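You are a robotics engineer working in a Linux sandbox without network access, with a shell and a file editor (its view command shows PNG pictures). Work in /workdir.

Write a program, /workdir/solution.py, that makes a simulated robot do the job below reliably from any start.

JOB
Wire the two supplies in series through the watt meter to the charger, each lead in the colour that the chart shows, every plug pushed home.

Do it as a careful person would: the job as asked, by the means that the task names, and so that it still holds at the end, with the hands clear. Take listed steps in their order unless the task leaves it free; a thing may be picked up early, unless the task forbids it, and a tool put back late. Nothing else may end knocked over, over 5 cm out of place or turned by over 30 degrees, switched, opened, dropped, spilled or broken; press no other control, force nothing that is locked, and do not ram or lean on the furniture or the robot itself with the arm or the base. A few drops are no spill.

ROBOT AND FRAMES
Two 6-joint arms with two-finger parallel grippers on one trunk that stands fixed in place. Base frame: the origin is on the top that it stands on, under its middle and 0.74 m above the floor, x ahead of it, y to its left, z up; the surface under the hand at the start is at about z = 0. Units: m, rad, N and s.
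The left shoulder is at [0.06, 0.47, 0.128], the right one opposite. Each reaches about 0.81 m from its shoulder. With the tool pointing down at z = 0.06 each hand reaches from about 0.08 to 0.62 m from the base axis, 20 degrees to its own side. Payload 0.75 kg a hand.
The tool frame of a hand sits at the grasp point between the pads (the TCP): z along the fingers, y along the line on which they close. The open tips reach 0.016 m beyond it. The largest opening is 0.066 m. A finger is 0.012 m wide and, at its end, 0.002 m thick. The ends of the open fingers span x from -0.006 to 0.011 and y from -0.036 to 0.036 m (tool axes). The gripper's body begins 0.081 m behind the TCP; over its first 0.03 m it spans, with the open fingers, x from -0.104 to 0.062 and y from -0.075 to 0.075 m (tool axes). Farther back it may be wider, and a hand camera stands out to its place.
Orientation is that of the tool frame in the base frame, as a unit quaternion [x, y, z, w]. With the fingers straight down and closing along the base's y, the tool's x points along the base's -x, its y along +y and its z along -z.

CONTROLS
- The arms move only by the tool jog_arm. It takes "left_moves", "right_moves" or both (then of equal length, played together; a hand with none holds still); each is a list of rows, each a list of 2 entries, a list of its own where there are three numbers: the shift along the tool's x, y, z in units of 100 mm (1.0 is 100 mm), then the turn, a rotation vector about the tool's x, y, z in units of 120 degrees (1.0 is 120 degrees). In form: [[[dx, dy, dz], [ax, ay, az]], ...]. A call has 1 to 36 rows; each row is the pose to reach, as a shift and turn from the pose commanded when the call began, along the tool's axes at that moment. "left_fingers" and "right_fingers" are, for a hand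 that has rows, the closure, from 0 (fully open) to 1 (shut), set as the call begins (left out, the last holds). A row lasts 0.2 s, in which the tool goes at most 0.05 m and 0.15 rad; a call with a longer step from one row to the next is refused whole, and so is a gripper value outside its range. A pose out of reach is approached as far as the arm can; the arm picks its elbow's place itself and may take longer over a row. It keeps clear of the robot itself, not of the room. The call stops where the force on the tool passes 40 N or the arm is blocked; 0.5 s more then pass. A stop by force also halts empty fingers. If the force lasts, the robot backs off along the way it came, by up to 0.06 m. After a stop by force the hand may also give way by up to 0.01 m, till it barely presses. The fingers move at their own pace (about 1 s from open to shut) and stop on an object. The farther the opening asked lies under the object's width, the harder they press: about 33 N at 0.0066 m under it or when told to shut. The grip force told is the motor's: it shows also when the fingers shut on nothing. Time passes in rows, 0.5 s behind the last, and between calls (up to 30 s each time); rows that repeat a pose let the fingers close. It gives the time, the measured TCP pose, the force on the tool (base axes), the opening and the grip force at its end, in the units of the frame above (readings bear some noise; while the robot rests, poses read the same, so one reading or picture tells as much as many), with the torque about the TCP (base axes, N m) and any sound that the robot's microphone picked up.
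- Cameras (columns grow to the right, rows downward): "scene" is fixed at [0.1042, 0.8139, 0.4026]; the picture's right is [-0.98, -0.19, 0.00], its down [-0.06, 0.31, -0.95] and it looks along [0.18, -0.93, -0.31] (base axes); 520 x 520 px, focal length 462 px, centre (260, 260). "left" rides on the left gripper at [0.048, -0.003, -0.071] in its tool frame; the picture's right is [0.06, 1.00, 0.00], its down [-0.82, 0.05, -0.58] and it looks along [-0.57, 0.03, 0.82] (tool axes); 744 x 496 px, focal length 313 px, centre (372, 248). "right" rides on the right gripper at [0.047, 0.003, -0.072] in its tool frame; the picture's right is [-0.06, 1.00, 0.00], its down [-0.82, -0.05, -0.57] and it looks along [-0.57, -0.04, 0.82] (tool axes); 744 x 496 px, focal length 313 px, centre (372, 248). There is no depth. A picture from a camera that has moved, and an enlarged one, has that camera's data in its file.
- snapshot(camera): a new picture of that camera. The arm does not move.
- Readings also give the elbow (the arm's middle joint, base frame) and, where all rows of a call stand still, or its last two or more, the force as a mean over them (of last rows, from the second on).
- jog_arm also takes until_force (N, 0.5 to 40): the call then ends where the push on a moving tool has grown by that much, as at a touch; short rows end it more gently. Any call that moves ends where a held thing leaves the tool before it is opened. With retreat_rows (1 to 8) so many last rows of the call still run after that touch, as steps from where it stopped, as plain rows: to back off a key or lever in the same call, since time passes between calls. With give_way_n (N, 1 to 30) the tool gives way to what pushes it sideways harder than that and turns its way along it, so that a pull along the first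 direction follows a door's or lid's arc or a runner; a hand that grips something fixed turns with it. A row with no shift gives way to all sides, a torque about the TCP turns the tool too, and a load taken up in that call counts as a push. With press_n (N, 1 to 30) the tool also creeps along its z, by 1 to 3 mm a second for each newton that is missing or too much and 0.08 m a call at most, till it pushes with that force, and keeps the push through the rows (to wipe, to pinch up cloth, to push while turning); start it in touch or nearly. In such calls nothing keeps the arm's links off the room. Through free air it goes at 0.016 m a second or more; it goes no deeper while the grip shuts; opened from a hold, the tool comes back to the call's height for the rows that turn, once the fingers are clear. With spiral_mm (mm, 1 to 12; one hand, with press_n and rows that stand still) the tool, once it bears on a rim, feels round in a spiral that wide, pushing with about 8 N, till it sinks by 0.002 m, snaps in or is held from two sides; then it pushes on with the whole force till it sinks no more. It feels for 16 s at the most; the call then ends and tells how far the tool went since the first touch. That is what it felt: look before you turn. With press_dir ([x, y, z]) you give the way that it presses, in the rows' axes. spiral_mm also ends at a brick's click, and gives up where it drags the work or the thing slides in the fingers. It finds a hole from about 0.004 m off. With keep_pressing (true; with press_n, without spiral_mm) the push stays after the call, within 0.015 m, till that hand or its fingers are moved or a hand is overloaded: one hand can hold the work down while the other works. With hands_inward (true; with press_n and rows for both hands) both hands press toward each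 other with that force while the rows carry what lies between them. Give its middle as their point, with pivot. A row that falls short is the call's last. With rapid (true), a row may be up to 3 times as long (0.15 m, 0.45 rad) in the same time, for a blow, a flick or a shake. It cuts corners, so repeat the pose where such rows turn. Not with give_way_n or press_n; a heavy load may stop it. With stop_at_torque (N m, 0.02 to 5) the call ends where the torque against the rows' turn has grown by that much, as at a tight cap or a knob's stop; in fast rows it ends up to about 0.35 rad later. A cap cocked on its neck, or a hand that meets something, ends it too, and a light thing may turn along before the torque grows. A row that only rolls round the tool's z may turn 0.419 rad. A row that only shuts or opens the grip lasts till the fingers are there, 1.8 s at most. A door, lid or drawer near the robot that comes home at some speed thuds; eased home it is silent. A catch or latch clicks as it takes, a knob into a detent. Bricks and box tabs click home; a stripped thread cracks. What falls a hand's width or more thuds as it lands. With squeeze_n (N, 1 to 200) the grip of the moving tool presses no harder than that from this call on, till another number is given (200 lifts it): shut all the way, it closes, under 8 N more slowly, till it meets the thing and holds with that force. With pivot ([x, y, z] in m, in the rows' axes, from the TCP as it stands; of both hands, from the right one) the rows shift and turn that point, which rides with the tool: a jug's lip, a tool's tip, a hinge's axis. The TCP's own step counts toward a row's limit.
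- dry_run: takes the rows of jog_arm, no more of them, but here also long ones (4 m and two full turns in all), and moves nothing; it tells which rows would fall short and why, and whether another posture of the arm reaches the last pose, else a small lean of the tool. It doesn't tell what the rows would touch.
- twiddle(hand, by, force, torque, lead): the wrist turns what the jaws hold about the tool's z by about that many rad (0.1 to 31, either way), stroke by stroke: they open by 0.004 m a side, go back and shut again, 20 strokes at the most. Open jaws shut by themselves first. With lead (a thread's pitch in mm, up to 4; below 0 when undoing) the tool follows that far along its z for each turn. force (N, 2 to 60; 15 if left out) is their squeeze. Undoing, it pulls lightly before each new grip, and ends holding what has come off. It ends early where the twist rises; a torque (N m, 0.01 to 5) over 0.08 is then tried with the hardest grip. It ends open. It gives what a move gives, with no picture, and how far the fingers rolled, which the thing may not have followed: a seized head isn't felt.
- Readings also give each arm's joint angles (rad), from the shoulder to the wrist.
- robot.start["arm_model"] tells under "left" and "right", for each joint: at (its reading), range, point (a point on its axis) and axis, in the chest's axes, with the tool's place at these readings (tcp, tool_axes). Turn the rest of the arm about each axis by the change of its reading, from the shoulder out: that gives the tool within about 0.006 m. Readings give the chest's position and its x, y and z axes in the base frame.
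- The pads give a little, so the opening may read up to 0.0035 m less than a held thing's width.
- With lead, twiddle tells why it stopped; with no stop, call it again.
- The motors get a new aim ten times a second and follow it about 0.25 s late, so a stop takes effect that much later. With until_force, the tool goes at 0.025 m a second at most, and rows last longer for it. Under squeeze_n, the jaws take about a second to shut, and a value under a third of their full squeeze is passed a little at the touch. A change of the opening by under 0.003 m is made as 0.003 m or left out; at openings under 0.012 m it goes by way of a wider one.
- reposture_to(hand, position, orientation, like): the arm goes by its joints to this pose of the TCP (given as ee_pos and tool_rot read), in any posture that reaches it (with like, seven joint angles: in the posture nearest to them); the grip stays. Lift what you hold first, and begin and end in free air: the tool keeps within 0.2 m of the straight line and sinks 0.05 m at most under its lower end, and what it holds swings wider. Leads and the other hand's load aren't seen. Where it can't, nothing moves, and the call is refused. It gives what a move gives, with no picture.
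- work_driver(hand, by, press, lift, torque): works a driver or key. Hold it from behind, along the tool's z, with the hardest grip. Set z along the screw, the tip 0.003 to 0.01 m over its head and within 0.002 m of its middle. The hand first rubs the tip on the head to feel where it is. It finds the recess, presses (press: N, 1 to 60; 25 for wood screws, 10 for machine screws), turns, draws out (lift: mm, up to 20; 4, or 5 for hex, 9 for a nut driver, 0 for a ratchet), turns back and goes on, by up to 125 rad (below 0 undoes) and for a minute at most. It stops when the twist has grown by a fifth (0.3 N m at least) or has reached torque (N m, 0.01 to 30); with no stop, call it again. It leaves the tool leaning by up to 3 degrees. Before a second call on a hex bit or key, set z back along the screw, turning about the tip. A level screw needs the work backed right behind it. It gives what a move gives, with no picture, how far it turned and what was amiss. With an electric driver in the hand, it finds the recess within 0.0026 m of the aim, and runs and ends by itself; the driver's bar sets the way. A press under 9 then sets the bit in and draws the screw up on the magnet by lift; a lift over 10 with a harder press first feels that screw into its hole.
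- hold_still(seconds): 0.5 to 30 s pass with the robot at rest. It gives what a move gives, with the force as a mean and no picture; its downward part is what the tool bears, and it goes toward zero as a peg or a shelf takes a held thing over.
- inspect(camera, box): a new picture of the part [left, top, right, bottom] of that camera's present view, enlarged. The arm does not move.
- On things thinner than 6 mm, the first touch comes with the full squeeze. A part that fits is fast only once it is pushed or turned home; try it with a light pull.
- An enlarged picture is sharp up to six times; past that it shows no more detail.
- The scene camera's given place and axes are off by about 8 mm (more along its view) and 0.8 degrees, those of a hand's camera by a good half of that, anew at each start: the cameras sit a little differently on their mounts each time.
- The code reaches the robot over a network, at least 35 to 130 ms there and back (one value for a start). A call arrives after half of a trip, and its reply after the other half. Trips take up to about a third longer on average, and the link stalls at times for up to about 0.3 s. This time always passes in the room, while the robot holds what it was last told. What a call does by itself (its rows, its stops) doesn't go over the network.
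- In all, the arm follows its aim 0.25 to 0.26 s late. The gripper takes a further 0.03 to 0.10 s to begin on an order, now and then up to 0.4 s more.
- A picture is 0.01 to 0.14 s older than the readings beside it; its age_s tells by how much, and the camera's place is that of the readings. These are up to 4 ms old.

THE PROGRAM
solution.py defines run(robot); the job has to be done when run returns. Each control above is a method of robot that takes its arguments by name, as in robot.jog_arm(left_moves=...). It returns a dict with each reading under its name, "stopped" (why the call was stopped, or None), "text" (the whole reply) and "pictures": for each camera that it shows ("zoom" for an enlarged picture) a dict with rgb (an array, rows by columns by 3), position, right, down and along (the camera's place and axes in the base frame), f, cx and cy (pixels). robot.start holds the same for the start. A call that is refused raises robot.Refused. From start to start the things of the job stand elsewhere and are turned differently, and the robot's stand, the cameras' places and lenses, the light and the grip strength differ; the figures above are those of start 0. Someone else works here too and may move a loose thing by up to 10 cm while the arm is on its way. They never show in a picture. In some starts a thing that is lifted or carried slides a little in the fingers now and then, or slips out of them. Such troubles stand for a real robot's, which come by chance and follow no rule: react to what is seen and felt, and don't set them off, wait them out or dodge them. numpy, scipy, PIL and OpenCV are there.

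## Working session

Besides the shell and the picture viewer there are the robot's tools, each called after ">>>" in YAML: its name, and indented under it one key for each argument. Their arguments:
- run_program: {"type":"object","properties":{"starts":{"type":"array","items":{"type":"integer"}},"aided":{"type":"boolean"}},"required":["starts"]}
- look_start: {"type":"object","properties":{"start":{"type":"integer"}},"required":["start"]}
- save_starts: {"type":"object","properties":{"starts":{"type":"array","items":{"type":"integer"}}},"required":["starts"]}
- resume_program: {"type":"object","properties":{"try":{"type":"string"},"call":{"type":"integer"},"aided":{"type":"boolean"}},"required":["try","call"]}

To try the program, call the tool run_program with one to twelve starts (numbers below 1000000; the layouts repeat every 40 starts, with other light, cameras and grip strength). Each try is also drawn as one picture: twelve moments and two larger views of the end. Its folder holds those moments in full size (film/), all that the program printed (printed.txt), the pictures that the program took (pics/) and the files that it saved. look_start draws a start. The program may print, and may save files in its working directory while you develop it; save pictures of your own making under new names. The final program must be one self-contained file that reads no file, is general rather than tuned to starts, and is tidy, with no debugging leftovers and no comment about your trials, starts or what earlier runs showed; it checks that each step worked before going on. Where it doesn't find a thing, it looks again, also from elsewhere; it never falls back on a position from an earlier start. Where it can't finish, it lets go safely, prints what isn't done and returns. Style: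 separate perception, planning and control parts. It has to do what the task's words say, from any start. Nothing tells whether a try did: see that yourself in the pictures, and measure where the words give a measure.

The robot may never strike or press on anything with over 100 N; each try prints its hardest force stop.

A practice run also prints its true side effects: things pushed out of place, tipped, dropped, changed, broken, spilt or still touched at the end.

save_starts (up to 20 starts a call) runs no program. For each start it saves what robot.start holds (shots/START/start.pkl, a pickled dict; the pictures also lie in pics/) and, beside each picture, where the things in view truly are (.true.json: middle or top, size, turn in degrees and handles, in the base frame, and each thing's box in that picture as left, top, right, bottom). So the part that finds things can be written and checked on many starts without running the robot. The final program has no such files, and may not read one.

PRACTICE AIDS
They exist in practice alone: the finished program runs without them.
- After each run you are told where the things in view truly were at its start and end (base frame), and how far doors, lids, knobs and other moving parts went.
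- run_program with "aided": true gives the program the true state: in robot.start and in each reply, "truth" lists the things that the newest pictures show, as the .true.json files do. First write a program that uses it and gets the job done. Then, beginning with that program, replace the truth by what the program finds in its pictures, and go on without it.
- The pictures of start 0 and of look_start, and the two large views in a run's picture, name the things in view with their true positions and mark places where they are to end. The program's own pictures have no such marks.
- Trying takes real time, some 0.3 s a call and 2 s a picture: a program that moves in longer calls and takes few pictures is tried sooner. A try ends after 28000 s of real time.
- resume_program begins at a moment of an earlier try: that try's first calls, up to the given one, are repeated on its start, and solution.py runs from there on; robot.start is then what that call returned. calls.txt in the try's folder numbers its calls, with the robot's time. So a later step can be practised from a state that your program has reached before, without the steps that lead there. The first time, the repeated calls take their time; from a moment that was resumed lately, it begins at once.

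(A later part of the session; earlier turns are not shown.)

View /workdir/tmp/scene0.png

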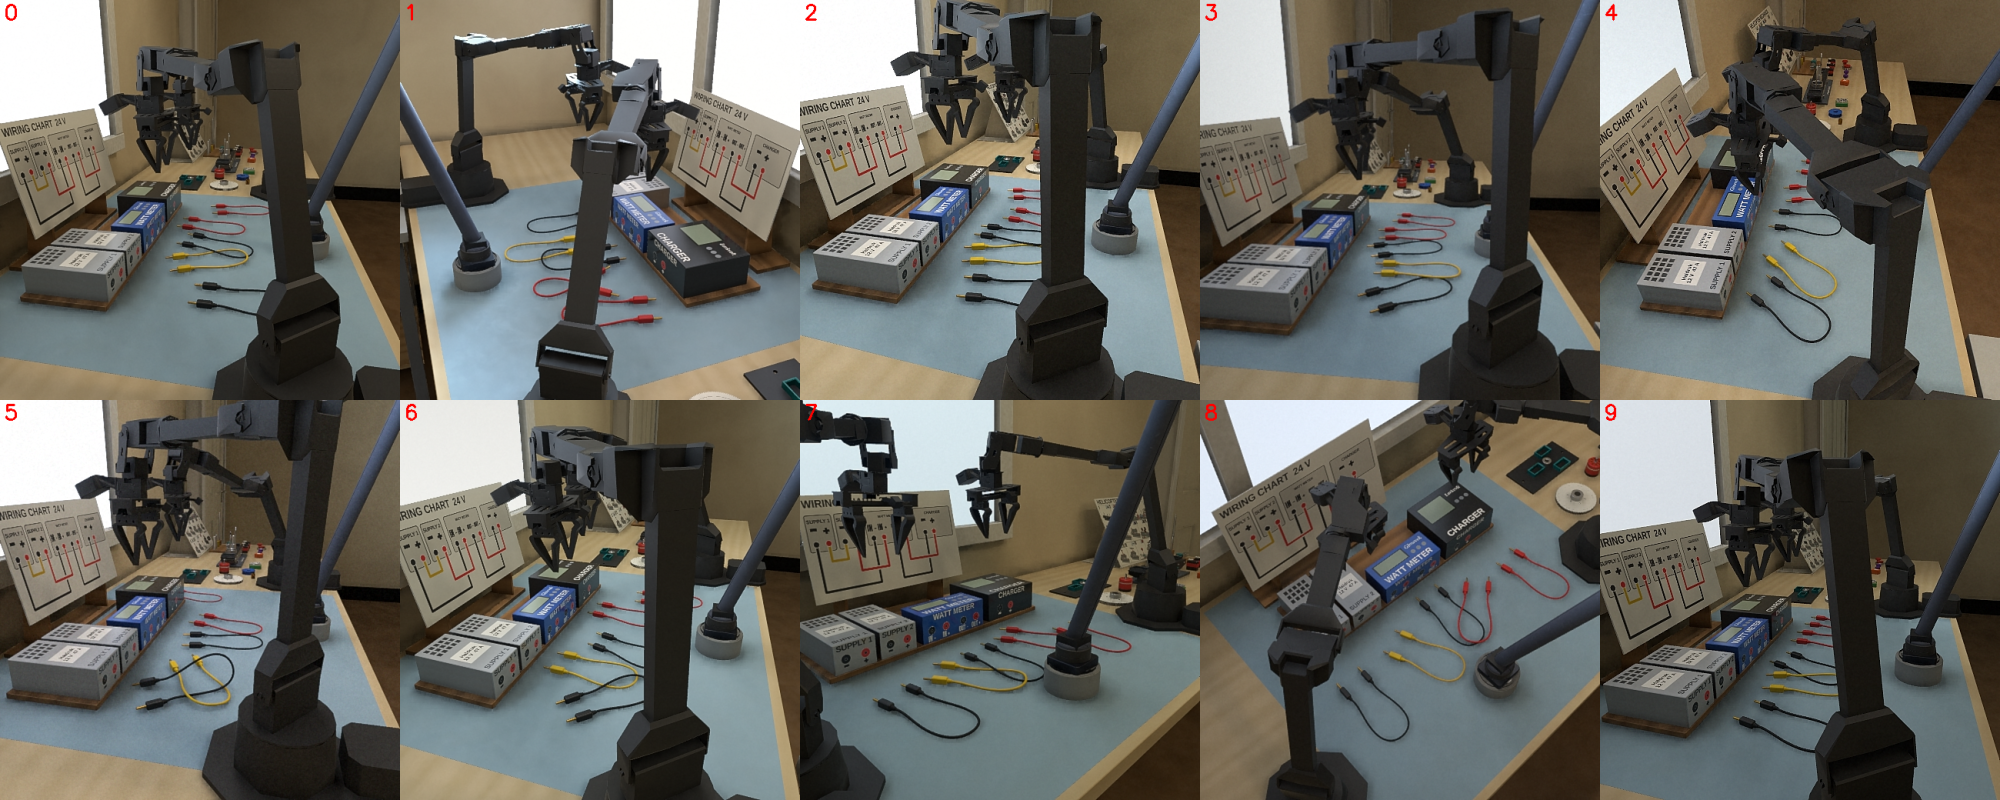

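View /workdir/tmp/hand0.png

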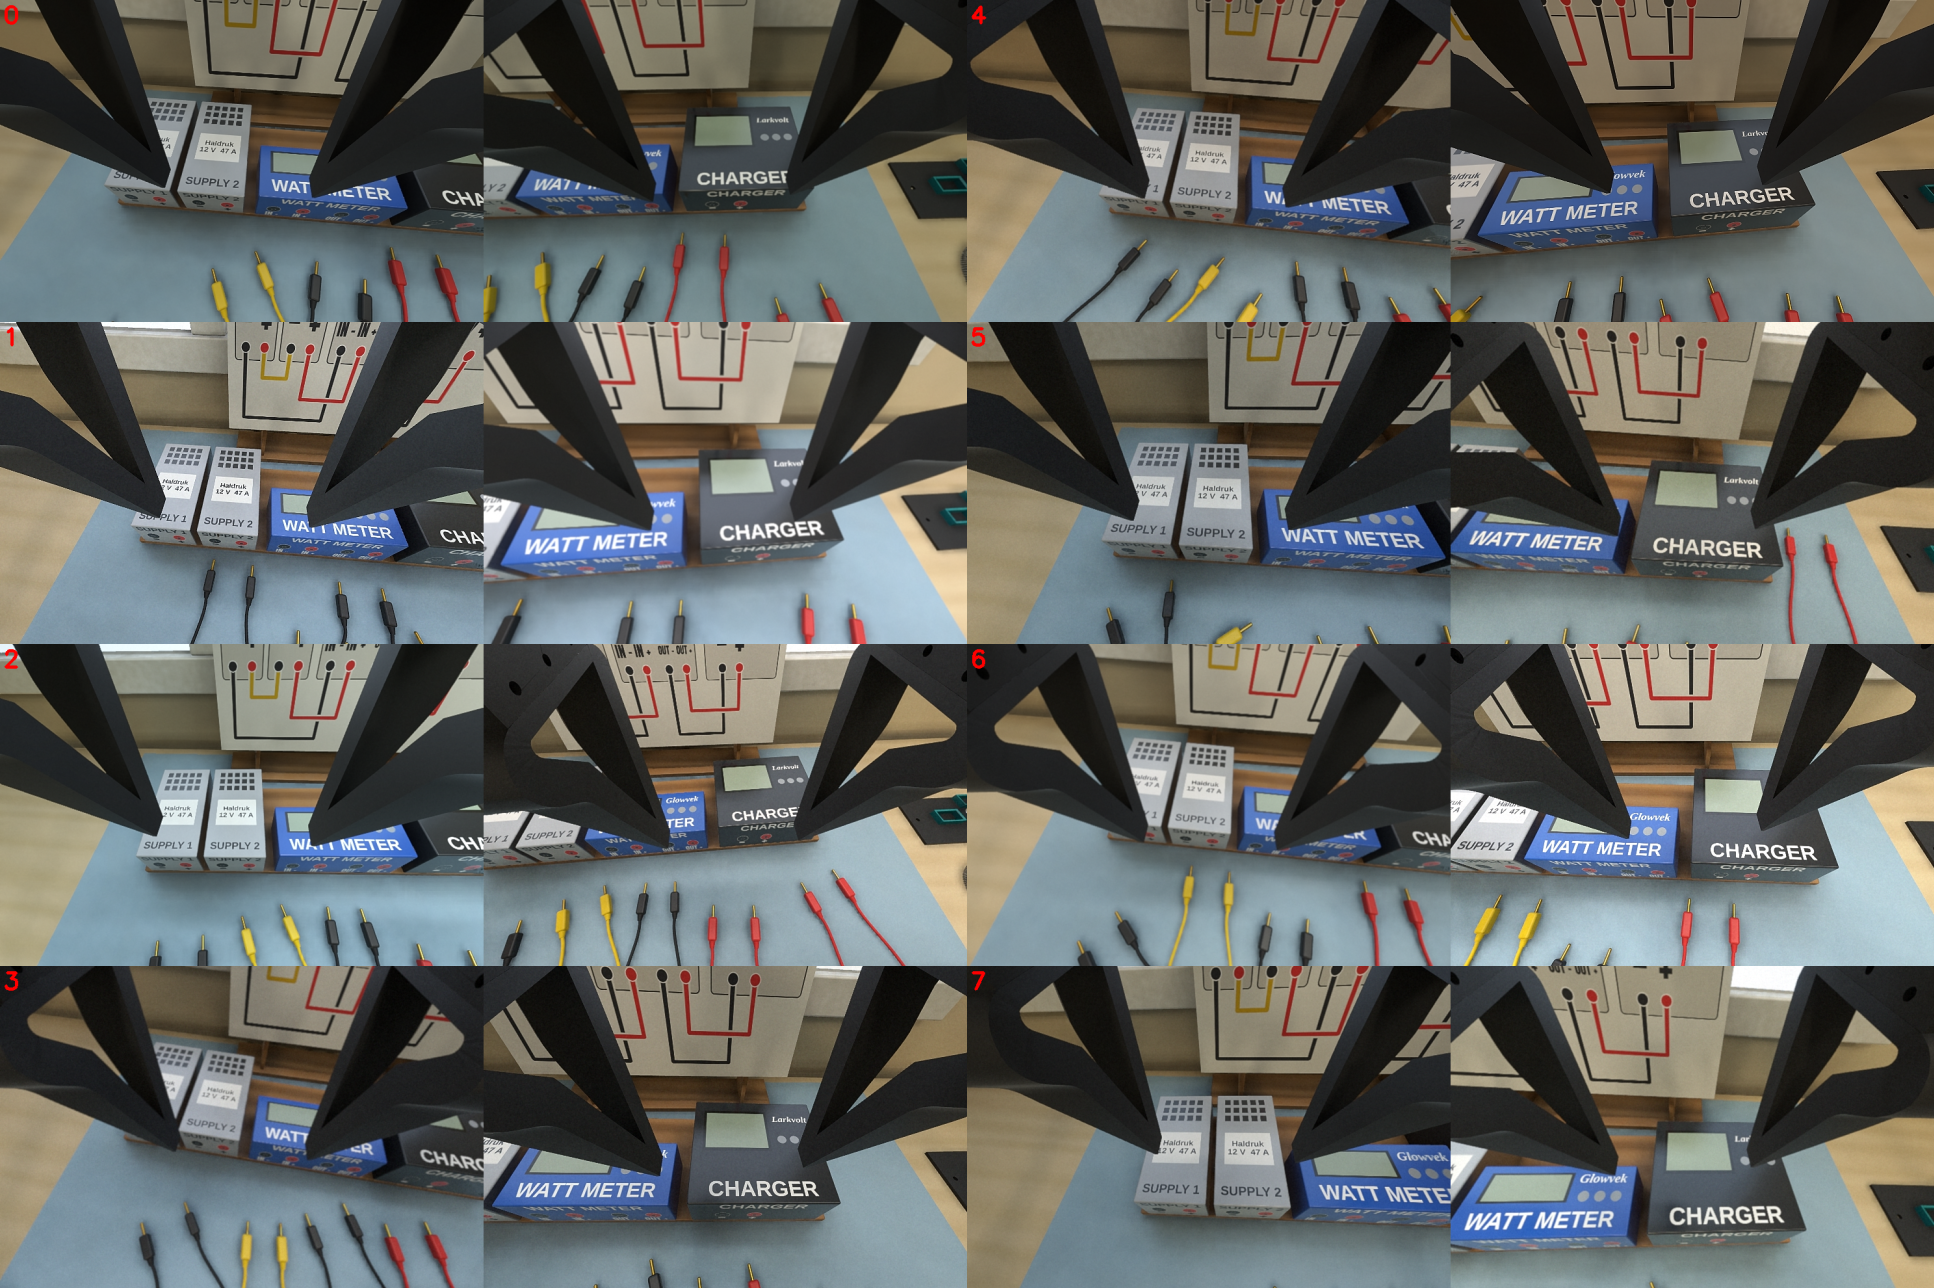

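View /workdir/tmp/scene1.png

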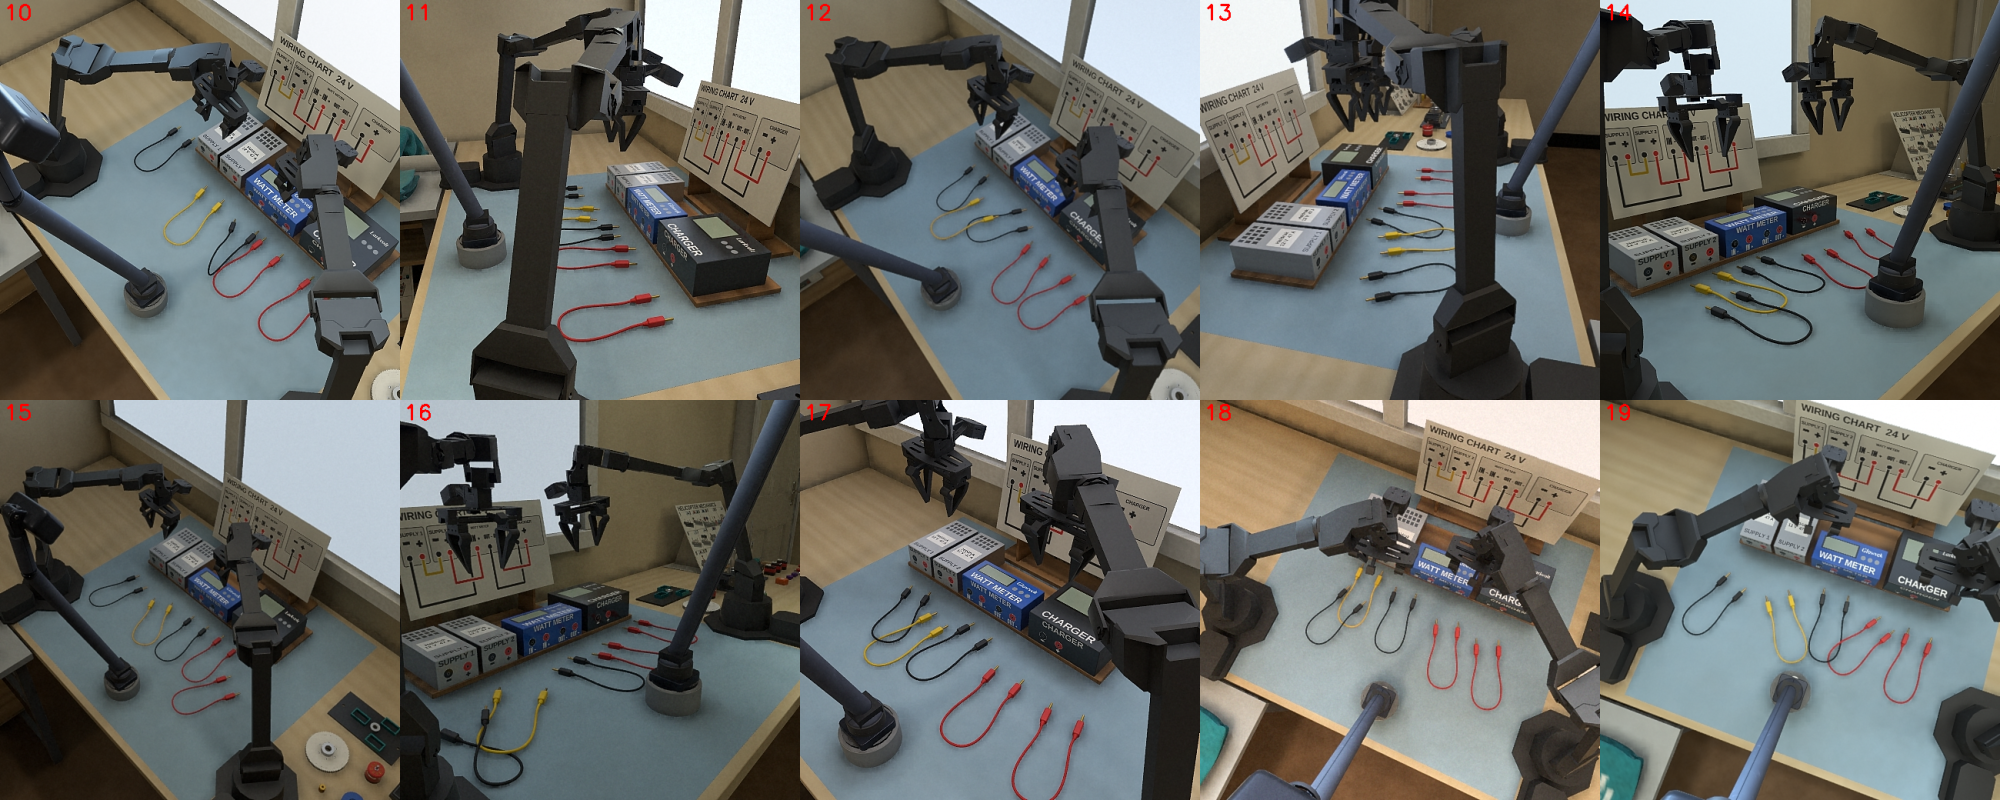

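View /workdir/tmp/scene2.png

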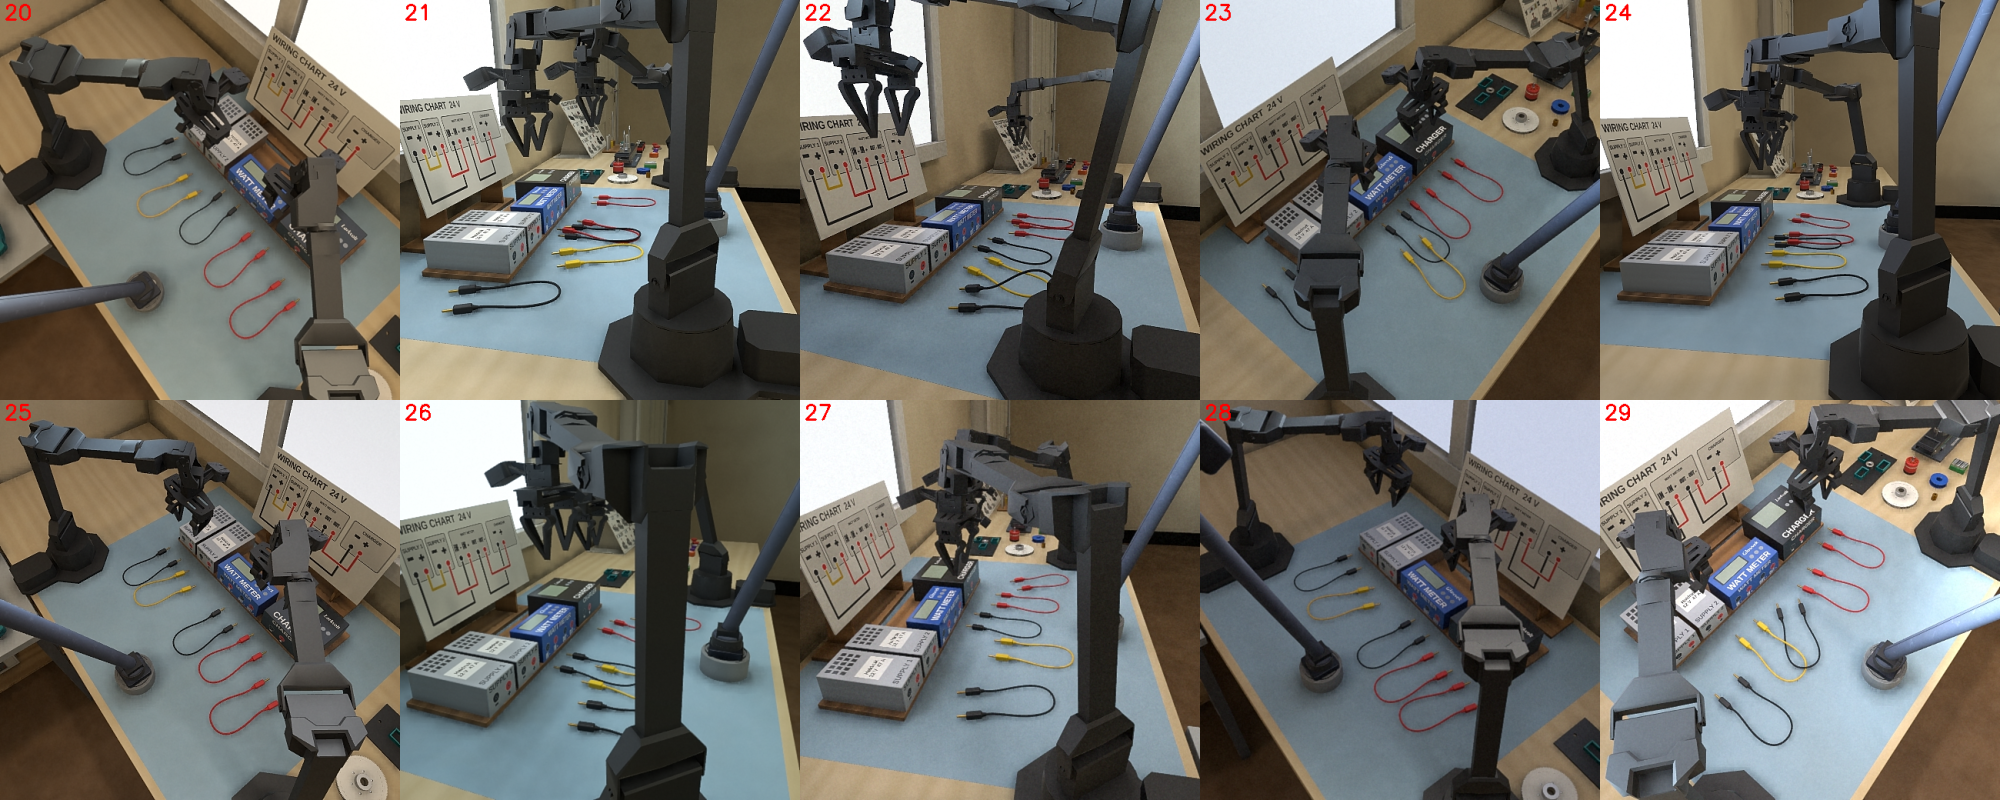

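View /workdir/tmp/scene3.png

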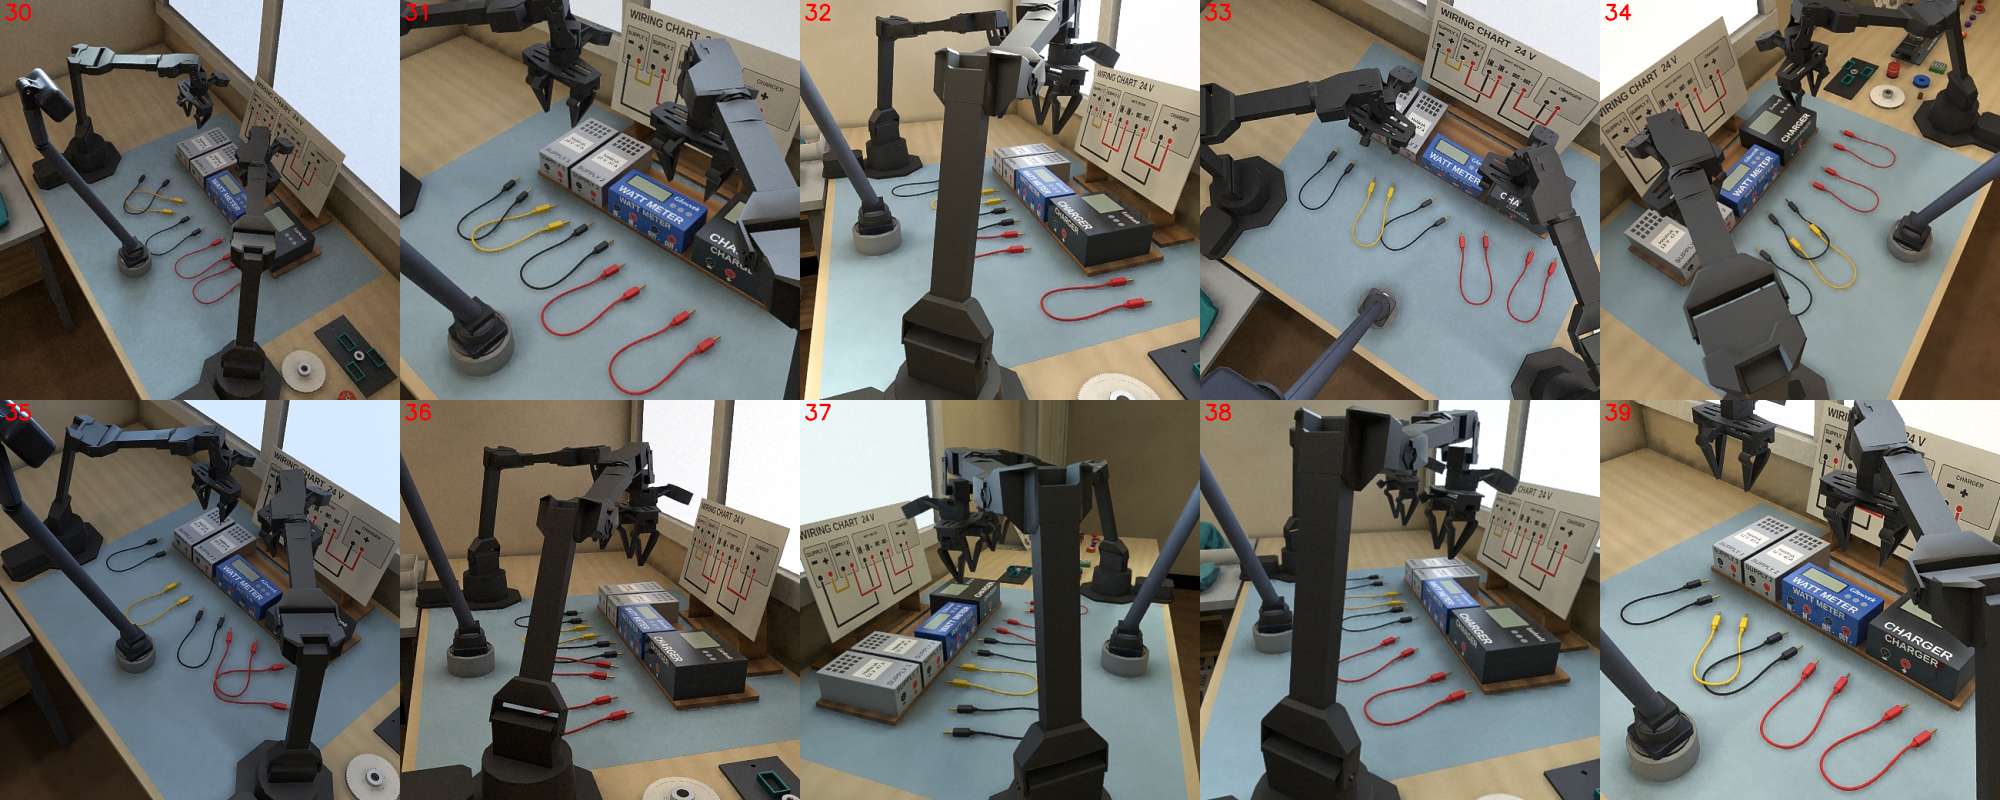

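```bash
cd /workdir
cat > lib0.py <<'EOF'
import numpy as np, pickle, time
from scipy.spatial.transform import Rotation as Rot
DOWN=np.array([[-1.,0,0],[0,1,0],[0,0,-1]])
def ori(yaw=0,pitch=0,roll=0):
    # pitch>0: fingers point forward
    return Rot.from_euler('z',yaw,degrees=True).as_matrix()@Rot.from_euler('y',-pitch,degrees=True).as_matrix()@Rot.from_euler('x',roll,degrees=True).as_matrix()@DOWN
class Bot:
    def __init__(s,robot):
        s.r=robot; s.last=robot.start; s.log=[]; s.cmd={h:s.pose(h) for h in('left','right')}
    def pose(s,h): return np.array(s.last[h+'_ee_pos']),Rot.from_quat(s.last[h+'_tool_rot']).as_matrix()
    def call(s,name,**k):
        t=time.time(); r=getattr(s.r,name)(**k); 
        if 'left_ee_pos' in r: s.last=r
        s.log.append((name,k,r,{h:(s.cmd[h][0].copy(),s.cmd[h][1].copy()) for h in s.cmd})); return r
    def goto(s,h,p,R,step=0.03,hold=0,fingers=None,**k):
        p0,R0=s.cmd[h]; d=R0.T@(np.array(p)-p0); w=Rot.from_matrix(R0.T@R).as_rotvec()
        n=int(max(1,np.ceil(np.linalg.norm(d)/step),np.ceil(np.linalg.norm(w)/0.12)))
        rows=[[(d*min(1,i/n)*10).tolist(),(w*min(1,i/n)/(2*np.pi/3)).tolist()] for i in range(1,n+1+hold)]
        k[h+'_moves']=rows
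        if fingers is not None: k[h+'_fingers']=fingers
        s.cmd[h]=(np.array(p,float),R.copy())
        r=s.call('jog_arm',**k)
        pm,Rm=s.pose(h)
        print(h,'t=%.1f'%r['time_s'],'cmd',np.round(p,4),'err mm',np.round((pm-p)*1000,1),'deg',np.round(Rot.from_matrix(Rm@R.T).as_rotvec(degrees=True),1),'F',r[h+'_wrist_force'],'open',r[h+'_opening'],r['stopped'])
        return r
    def save(s): pickle.dump(s.log,open('log.pkl','wb'))
EOF
cat > solution.py <<'EOF'
import sys; sys.path.insert(0,'/workdir')
from lib0 import *
def run(robot):
    b=Bot(robot)
    print([k for k in robot.start], dir(robot))
    r=b.goto('right',[0.25,-0.25,0.22],ori())
    print(r['text'], list(r), list(r['pictures']))
    b.goto('left',[0.30,0.20,0.10],ori(0,30))
    r=b.call('snapshot',camera='left'); print(r['text'],list(r))
    b.goto('left',[0.33,0.23,0.05],ori(0,30))
    b.call('snapshot',camera='left')
    r=b.call('inspect',camera='left',box=[272,148,472,348]); print(r['text'],list(r), {k:(v if k!='rgb' else v.shape) for k,v in r['pictures']['zoom'].items()})
    b.goto('left',[0.30,0.08,0.07],ori(0,30))
    b.call('snapshot',camera='left')
    b.goto('left',[0.20,0.10,0.15],ori(0,30))
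    b.call('snapshot',camera='left')
    b.goto('left',[0.25,0.10,0.25],ori(0,-30))
    b.call('snapshot',camera='left')
    b.goto('left',[0.25,0.10,0.25],ori(0,-30),fingers=1,hold=5)
    b.call('snapshot',camera='left')
    b.goto('left',[0.25,0.25,0.2],ori(0,0),fingers=0.8,hold=5)
    b.call('snapshot',camera='left')
    b.goto('right',[0.30,-0.1,0.07],ori(0,30))
    b.call('snapshot',camera='right')
    r=b.call('dry_run',right_moves=[[[0,0,-0.5],[0,0,0]],[[0,0,-0.5],[0,0,1.2]],[[0,0,-0.5],[0,0,-1.2]]]); print(r)
    b.save()
EOF
```

```text
(no output)
```

>>> run_program:
  starts: [0]
  aided: true

```text
start 0: the program ran to its end; ended at 18 s after 19 calls; force stops 0; side effects: none; picture: runs/004_start0/film.png
truly, at the start (base frame, m): yellow lead middle [0.201, 0.079, 0.004]; yellow banana plug middle [0.279, 0.15, 0.007], turned -65.0 degrees; yellow banana plug middle [0.306, 0.095, 0.007], turned -64.0 degrees; black lead middle [0.111, 0.238, 0.003]; black banana plug middle [0.213, 0.269, 0.007], turned -90.0 degrees; black banana plug middle [0.213, 0.207, 0.007], turned -90.0 degrees; red lead middle [0.22, -0.107, 0.003]; red banana plug middle [0.324, -0.084, 0.007], turned -94.0 degrees; red banana plug middle [0.32, -0.146, 0.007], turned -94.0 degrees; black lead middle [0.191, 0.023, 0.004]; black banana plug middle [0.298, 0.028, 0.007], turned -103.0 degrees; black banana plug middle [0.282, -0.032, 0.007], turned -104.0 degrees; red lead middle [0.15, -0.267, 0.003]; red banana plug middle [0.242, -0.215, 0.007], turned -77.0 degrees; red banana plug middle [0.256, -0.275, 0.007], turned -77.0 degrees; charging rig middle [0.467, 0.022, 0.043], turned -90.0 degrees
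truly, at the end (base frame, m): yellow lead middle [0.201, 0.079, 0.004]; yellow banana plug middle [0.279, 0.15, 0.007], turned -65.0 degrees; yellow banana plug middle [0.306, 0.095, 0.007], turned -64.0 degrees; black lead middle [0.111, 0.238, 0.003]; black banana plug middle [0.213, 0.269, 0.007], turned -90.0 degrees; black banana plug middle [0.213, 0.207, 0.007], turned -90.0 degrees; red lead middle [0.22, -0.107, 0.003]; red banana plug middle [0.324, -0.084, 0.007], turned -94.0 degrees; red banana plug middle [0.32, -0.146, 0.007], turned -94.0 degrees; black lead middle [0.191, 0.023, 0.004]; black banana plug middle [0.298, 0.028, 0.007], turned -103.0 degrees; black banana plug middle [0.282, -0.032, 0.007], turned -104.0 degrees; red lead middle [0.15, -0.267, 0.003]; red banana plug middle [0.242, -0.215, 0.007], turned -77.0 degrees; red banana plug middle [0.256, -0.275, 0.007], turned -77.0 degrees; charging rig middle [0.467, 0.022, 0.043], turned -90.0 degrees
.079, 0.004], 'corners': [[0.143, 0.081, 0.006], [0.165, 0.033, 0.005], [0.283, 0.084, 0.007], [0.256, 0.14, 0.007]], 'top_z': 0.007}, {'name': 'yellow banana plug', 'centre': [0.279, 0.15, 0.007], 'size': [0.013, 0.013, 0.055], 'yaw': -65.0, 'tilt': 90, 'foot_top_z': [0.0, 0.013]}, {'name': 'yellow banana plug', 'centre': [0.306, 0.095, 0.007], 'size': [0.013, 0.013, 0.055], 'yaw': -64.0, 'tilt': 90, 'foot_top_z': [0.0, 0.013]}, {'name': 'black lead', 'centre': [0.111, 0.238, 0.003], 'corners': [[0.06, 0.265, 0.002], [0.06, 0.211, 0.002], [0.187, 0.207, 0.007], [0.187, 0.269, 0.007]], 'top_z': 0.007}, {'name': 'black banana plug', 'centre': [0.213, 0.269, 0.007], 'size': [0.013, 0.013, 0.055], 'yaw': -90.0, 'tilt': 90, 'foot_top_z': [0.0, 0.013]}, {'name': 'black banana plug', 'centre': [0.213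, 0.207, 0.007], 'size': [0.013, 0.013, 0.055], 'yaw': -90.0, 'tilt': 90, 'foot_top_z': [0.0, 0.013]}, {'name': 'red lead', 'centre': [0.22, -0.107, 0.003], 'corners': [[0.167, -0.13, 0.002], [0.294, -0.144, 0.007], [0.299, -0.082, 0.007], [0.171, -0.077, 0.002]], 'top_z': 0.007}, {'name': 'red banana plug', 'centre': [0.324, -0.084, 0.007], 'size': [0.013, 0.013, 0.055], 'yaw': -94.0, 'tilt': 90, 'foot_top_z': [0.0, 0.013]}, {'name': 'red banana plug', 'centre': [0.32, -0.146, 0.007], 'size': [0.013, 0.013, 0.055], 'yaw': -94.0, 'tilt': 90, 'foot_top_z': [0.0, 0.013]}, {'name': 'black lead', 'centre': [0.191, 0.023, 0.004], 'corners': [[0.135, 0.011, 0.002], [0.257, -0.026, 0.007], [0.273, 0.034, 0.008], [0.148, 0.062, 0.002]], 'top_z': 0.008}, {'name': 'black banana plug', 'centre': [0.298, 0.028, 0.007], 'size': [0.013, 0.013, 0.055], 'yaw': -103.0, 'tilt': 88, 'foot_top_z': [-0.001, 0.015]}, {'name': 'black banana plug', 'centre': [0.282, -0.032, 0.007], 'size': [0.013, 0.013, 0.055], 'yaw': -104.0, 'tilt': 90, 'foot_top_z': [0.0, 0.013]}, {'name': 'red lead', 'centre': [0.15, -0.267, 0.003], 'corners': [[0.094, -0.253, 0.002], [0.105, -0.305, 0.002], [0.231, -0.281, 0.007], [0.217, -0.22, 0.007]], 'top_z': 0.007}, {'name': 'red banana plug', 'centre': [0.242, -0.215, 0.007], 'size': [0.013, 0.013, 0.055], 'yaw': -77.0, 'tilt': 90, 'foot_top_z': [0.0, 0.013]}, {'name': 'red banana plug', 'centre': [0.256, -0.275, 0.007], 'size': [0.013, 0.013, 0.055], 'yaw': -77.0, 'tilt': 90, 'foot_top_z': [0.0, 0.013]}, {'name': 'charging rig', 'centre': [0.467, 0.022, 0.043], 'size': [0.595, 0.175, 0.086], 'yaw': -90.0, 'tilt': 0, 'foot_top_z': [0.0, 0.086]}], 'pictures': {}}
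```

```bash
cd /workdir; ls runs/004_start0 runs/004_start0/pics; cut -c1-420 runs/004_start0/printed.txt | grep -v '^left_\|^right_\|^chest'; cat runs/004_start0/calls.txt | cut -c1-150 | head -5
```

```text
runs/004_start0:
calls.txt
film
film.png
log.pkl
pics
printed.txt
solution.py

runs/004_start0/pics:
000_left.json
000_left.png
000_right.json
000_right.png
000_scene.json
000_scene.png
003_left.json
003_left.png
005_left.json
005_left.png
006_zoom.json
006_zoom.png
009_left.json
009_left.png
011_left.json
011_left.png
013_left.json
013_left.png
016_left.json
016_left.png
018_left.json
018_left.png
021_right.json
021_right.png
['stopped', 'text', 'time_s', 'left_ee_pos', 'left_tool_rot', 'left_wrist_force', 'left_ft_torque', 'left_opening', 'left_grip_force', 'left_joint angles', 'left_elbow', 'right_ee_pos', 'right_tool_rot', 'right_wrist_force', 'right_ft_torque', 'right_opening', 'right_grip_force', 'right_joint angles', 'right_elbow', 'chest position', 'chest axes', 'truth', 'pictures', 'arm_model'] ['Refused', '__class__', '__delattr_
right t=1.6 cmd [ 0.25 -0.25  0.22] err mm [ 1.2  0.7 -0.3] deg [0.  0.1 0.1] F [3.3, 4.2, 2.1] open 0.066 None
time_s: 1.6
right joints allow a turn about the tool's z of: [2.094, -3.84]
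left t=3.3 cmd [0.3 0.2 0.1] err mm [ 0.8 -1.6 -2.3] deg [0.  0.3 0.4] F [3.3, -6.3, -1.1] open 0.066 None
taken ['stopped', 'text', 'taken', 'truth', 'pictures']
left t=4.6 cmd [0.33 0.23 0.05] err mm [ 2.2 -3.5  5.3] deg [-0.9 -0.4 -0.1] F [-0.1, -0.4, 3.2] open 0.066 None
2.48 times; it has an f, cx and cy of its own ['stopped', 'text', '2.48 times; it has an f, cx and cy of its own', 'truth', 'pictures'] {'position': array([0.2545, 0.2234, 0.0919]), 'right': array([-0.0488,  0.9979, -0.0439]), 'down': array([0.4141, 0.0603, 0.9082]), 'along': array([ 0.9089,  0.0262, -0.4162]), 'f': 775.2, 'cx': 372.0, 'cy': 248.0, 'age_s': 0.025, 'rgb': (496, 744, 3)}
left t=6.5 cmd [0.3  0.08 0.07] err mm [-0.3  3.2  1.5] deg [ 0.  -0.1  0. ] F [-1.7, 7.1, 0.7] open 0.066 None
left t=8.1 cmd [0.2  0.1  0.15] err mm [ 1.6  0.8 -6. ] deg [ 0.9 -0.4 -0.1] F [0.0, -3.9, -2.7] open 0.066 None
left t=10.5 cmd [0.25 0.1  0.25] err mm [ 0.   3.1 -0.3] deg [ 0.1 -0.9 -0. ] F [-5.9, 8.5, -4.4] open 0.066 None
left t=13.1 cmd [0.25 0.1  0.25] err mm [-0.2  2.7  0.4] deg [ 0.  -0.5 -0.4] F [-4.6, 6.8, -3.5] open 0.0 None
left t=16.0 cmd [0.25 0.25 0.2 ] err mm [ 1.9 -1.5 -2.7] deg [ 0.   0.2 -0.1] F [2.4, -6.1, 1.2] open 0.013 None
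right t=18.3 cmd [ 0.3  -0.1   0.07] err mm [ 0.6 -4.9  2.1] deg [-0.2  0.3 -0.3] F [-2.2, -7.3, 1.2] open 0.066 None
{'stopped': None, 'text': 'right hand would fall short: row 2, 3 (row 2: joint 6 at its end (1 is at the shoulder); short by 0.001 m and 0.995 rad; another posture of the arm reaches the last pose)', 'right hand would fall short': 'row 2, 3 (row 2: joint 6 at its end (1 is at the shoulder); short by 0.001 m and 0.995 rad; another posture of the arm reaches the last pose)', 'truth': [{'name': 'yellow lead', 'centre': 
1 1.6 s jog_arm
2 3.3 s jog_arm
3 3.4 s snapshot
4 4.6 s jog_arm
5 4.6 s snapshot
```

```bash
cd /workdir; cat > m.py <<'EOF'
import sys,cv2,numpy as np
def mont(ims,cols,out,scale=1):
    ims=list(ims)
    h,w=ims[0].shape[:2]
    ims=[i if i.shape[:2]==(h,w) else cv2.resize(i,(w,h)) for i in ims]
    while len(ims)%cols: ims.append(np.zeros_like(ims[0]))
    im=np.vstack([np.hstack(ims[i:i+cols]) for i in range(0,len(ims),cols)])
    if scale!=1: im=cv2.resize(im,None,fx=scale,fy=scale,interpolation=cv2.INTER_AREA)
    cv2.imwrite(out,im)
if __name__=='__main__':
    out,cols,scale=sys.argv[1],int(sys.argv[2]),float(sys.argv[3])
    ims=[]
    for f in sys.argv[4:]:
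        im=cv2.imread(f)
        if 'scene' not in f and 'film' not in f: im=im[::-1,::-1].copy()
        cv2.putText(im,f.split('/')[-1][:-4],(5,25),0,0.8,(0,255,255),2); ims.append(im)
    mont(ims,cols,out,scale)
EOF
python3 m.py tmp/a.png 2 1 runs/004_start0/pics/{003_left,005_left,006_zoom,009_left}.png;python3 m.py tmp/b.png 2 1 runs/004_start0/pics/{013_left,016_left,018_left,021_right}.png
```

```text
(no output)
```

View /workdir/tmp/a.png

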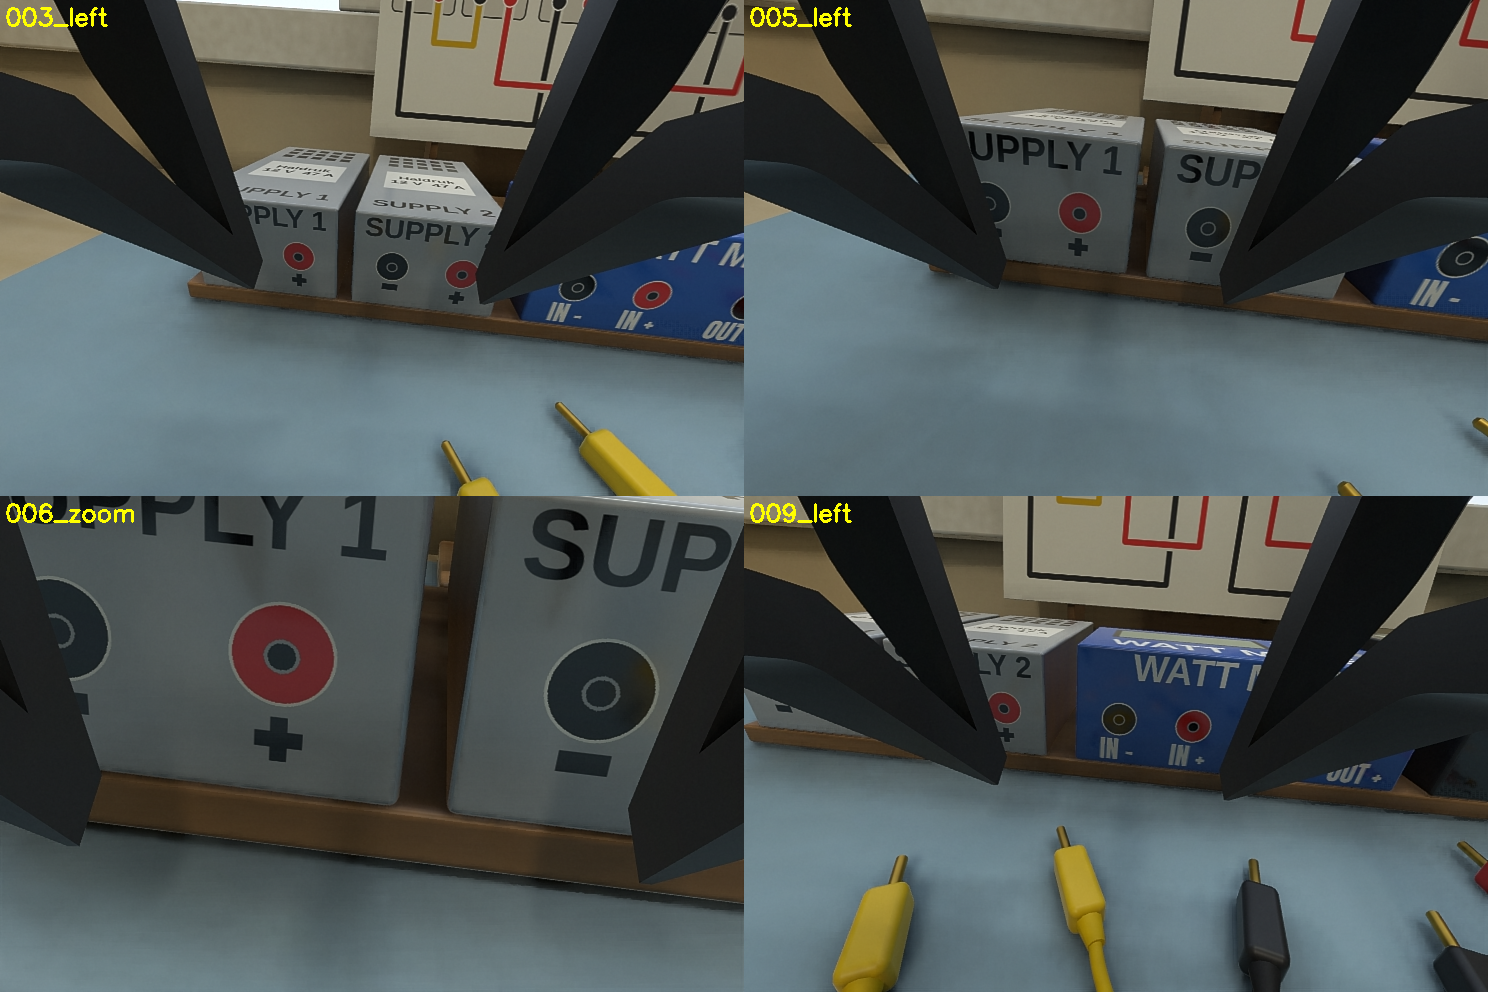

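View /workdir/tmp/b.png

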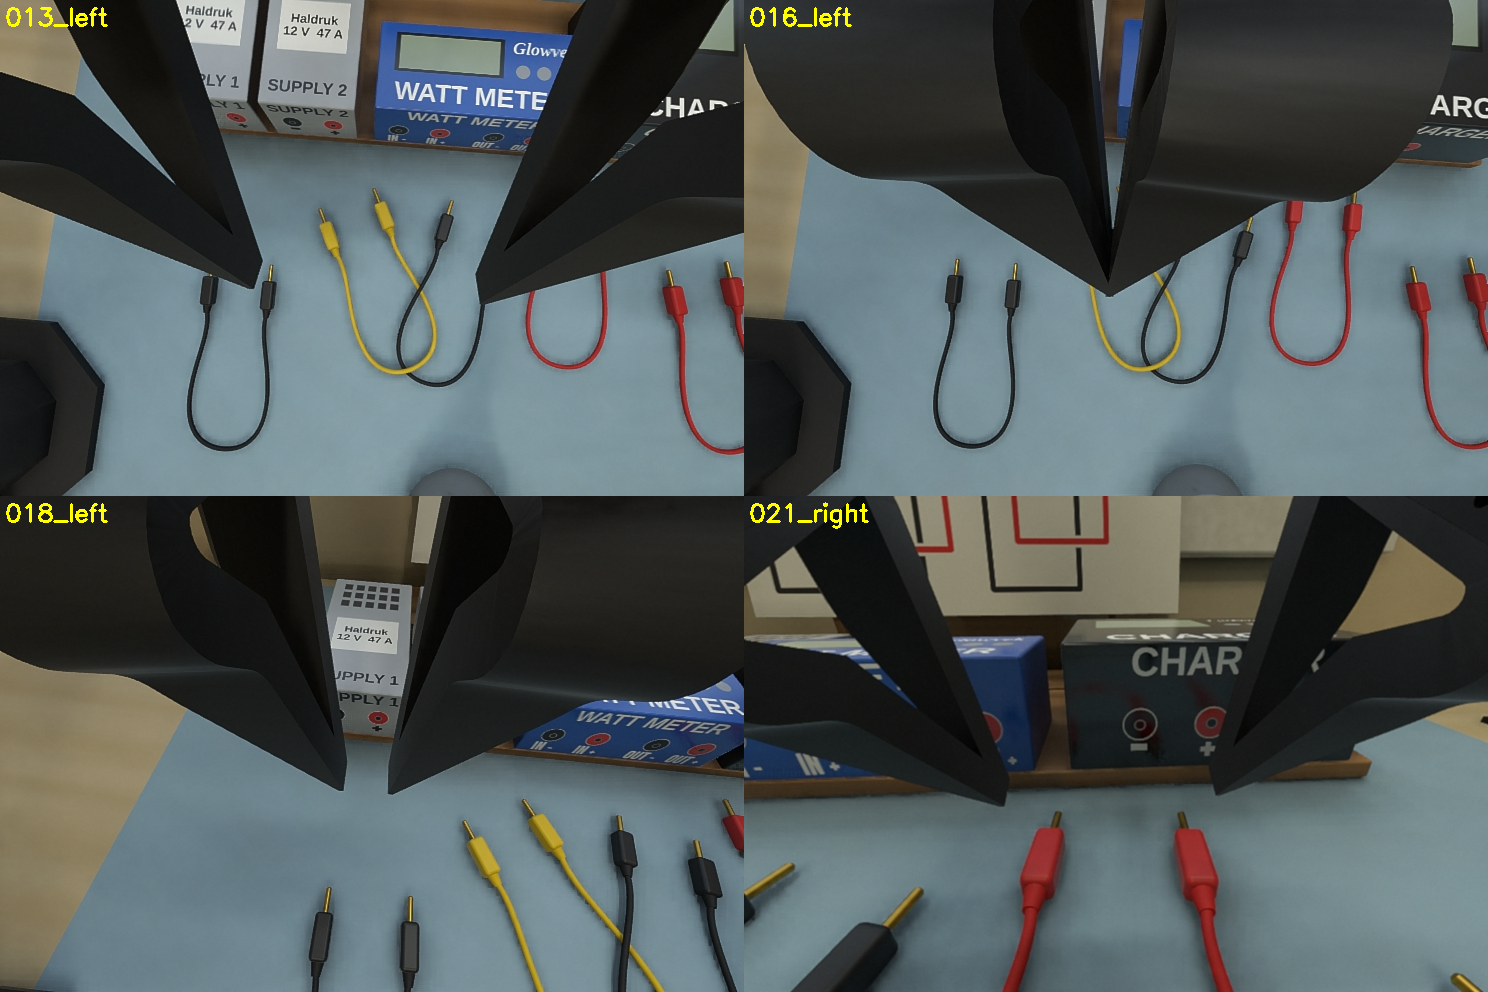

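```bash
cd /workdir
cat > solution.py <<'EOF'
import sys; sys.path.insert(0,'/workdir')
from lib0 import *
def run(robot):
    b=Bot(robot)
    b.goto('right',[0.25,-0.3,0.22],ori())
    for y in (0.30,0.24,0.18,0.12,0.06,0.0):
        b.goto('left',[0.32,y,0.075],ori(0,35)); b.call('snapshot',camera='left')
        b.call('inspect',camera='left',box=[222,130,522,330])
    for y,yaw in ((0.02,25),(0.12,25),(0.2,0),(0.3,-25),(0.2,-25),(0.1,-25)):
        b.goto('left',[0.27,y,0.13],ori(yaw,20)); b.call('snapshot',camera='left')
        b.call('inspect',camera='left',box=[222,130,522,330])
    b.goto('left',[0.25,0.3,0.2],ori())
    for y in (-0.25,-0.19,-0.13,-0.07,-0.01,0.05):
        b.goto('right',[0.32,y,0.075],ori(0,35)); b.call('snapshot',camera='right')
        b.call('inspect',camera='right',box=[222,130,522,330])
    for y,yaw in ((0.0,-25),(-0.1,-25),(-0.15,0),(-0.25,25),(-0.15,25),(-0.05,25)):
        b.goto('right',[0.27,y,0.13],ori(yaw,20)); b.call('snapshot',camera='right')
        b.call('inspect',camera='right',box=[222,130,522,330])
    b.goto('right',[0.25,-0.3,0.22],ori())
    # grasp the yellow plug
    R=ori(25,30); c=np.array([0.279,0.15,0]); d=np.array([np.cos(np.radians(25)),np.sin(np.radians(25)),0])
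    p=c-d*0.018
    b.goto('left',p+[0,0,0.08],R,fingers=0.4); b.call('snapshot',camera='left')
    b.goto('left',p+[0,0,0.04],R); b.call('snapshot',camera='left')
    b.goto('left',p+[0,0,0.025],R); b.call('snapshot',camera='left')
    for z in (0.021,0.018,0.015,0.012):
        b.goto('left',p+[0,0,z],R)
    b.call('snapshot',camera='left')
    b.goto('left',p+[0,0,0.014],R,fingers=1,hold=5); b.call('snapshot',camera='left')
    b.goto('left',p+[0,0,0.05],R); r=b.call('snapshot',camera='left')
    print([t for t in r['truth'] if t['name']=='yellow banana plug'])
    b.goto('left',[0.31,0.235,0.055],ori(0,30)); r=b.call('snapshot',camera='left')
    print([t for t in r['truth'] if t['name']=='yellow banana plug'])
    b.call('inspect',camera='left',box=[252,150,492,310])
    b.goto('right',[0.3,0.0,0.1],ori(70,35)); b.call('snapshot',camera='right')
    b.call('inspect',camera='right',box=[252,150,492,310])
    b.save()
EOF
```

```text
(no output)
```

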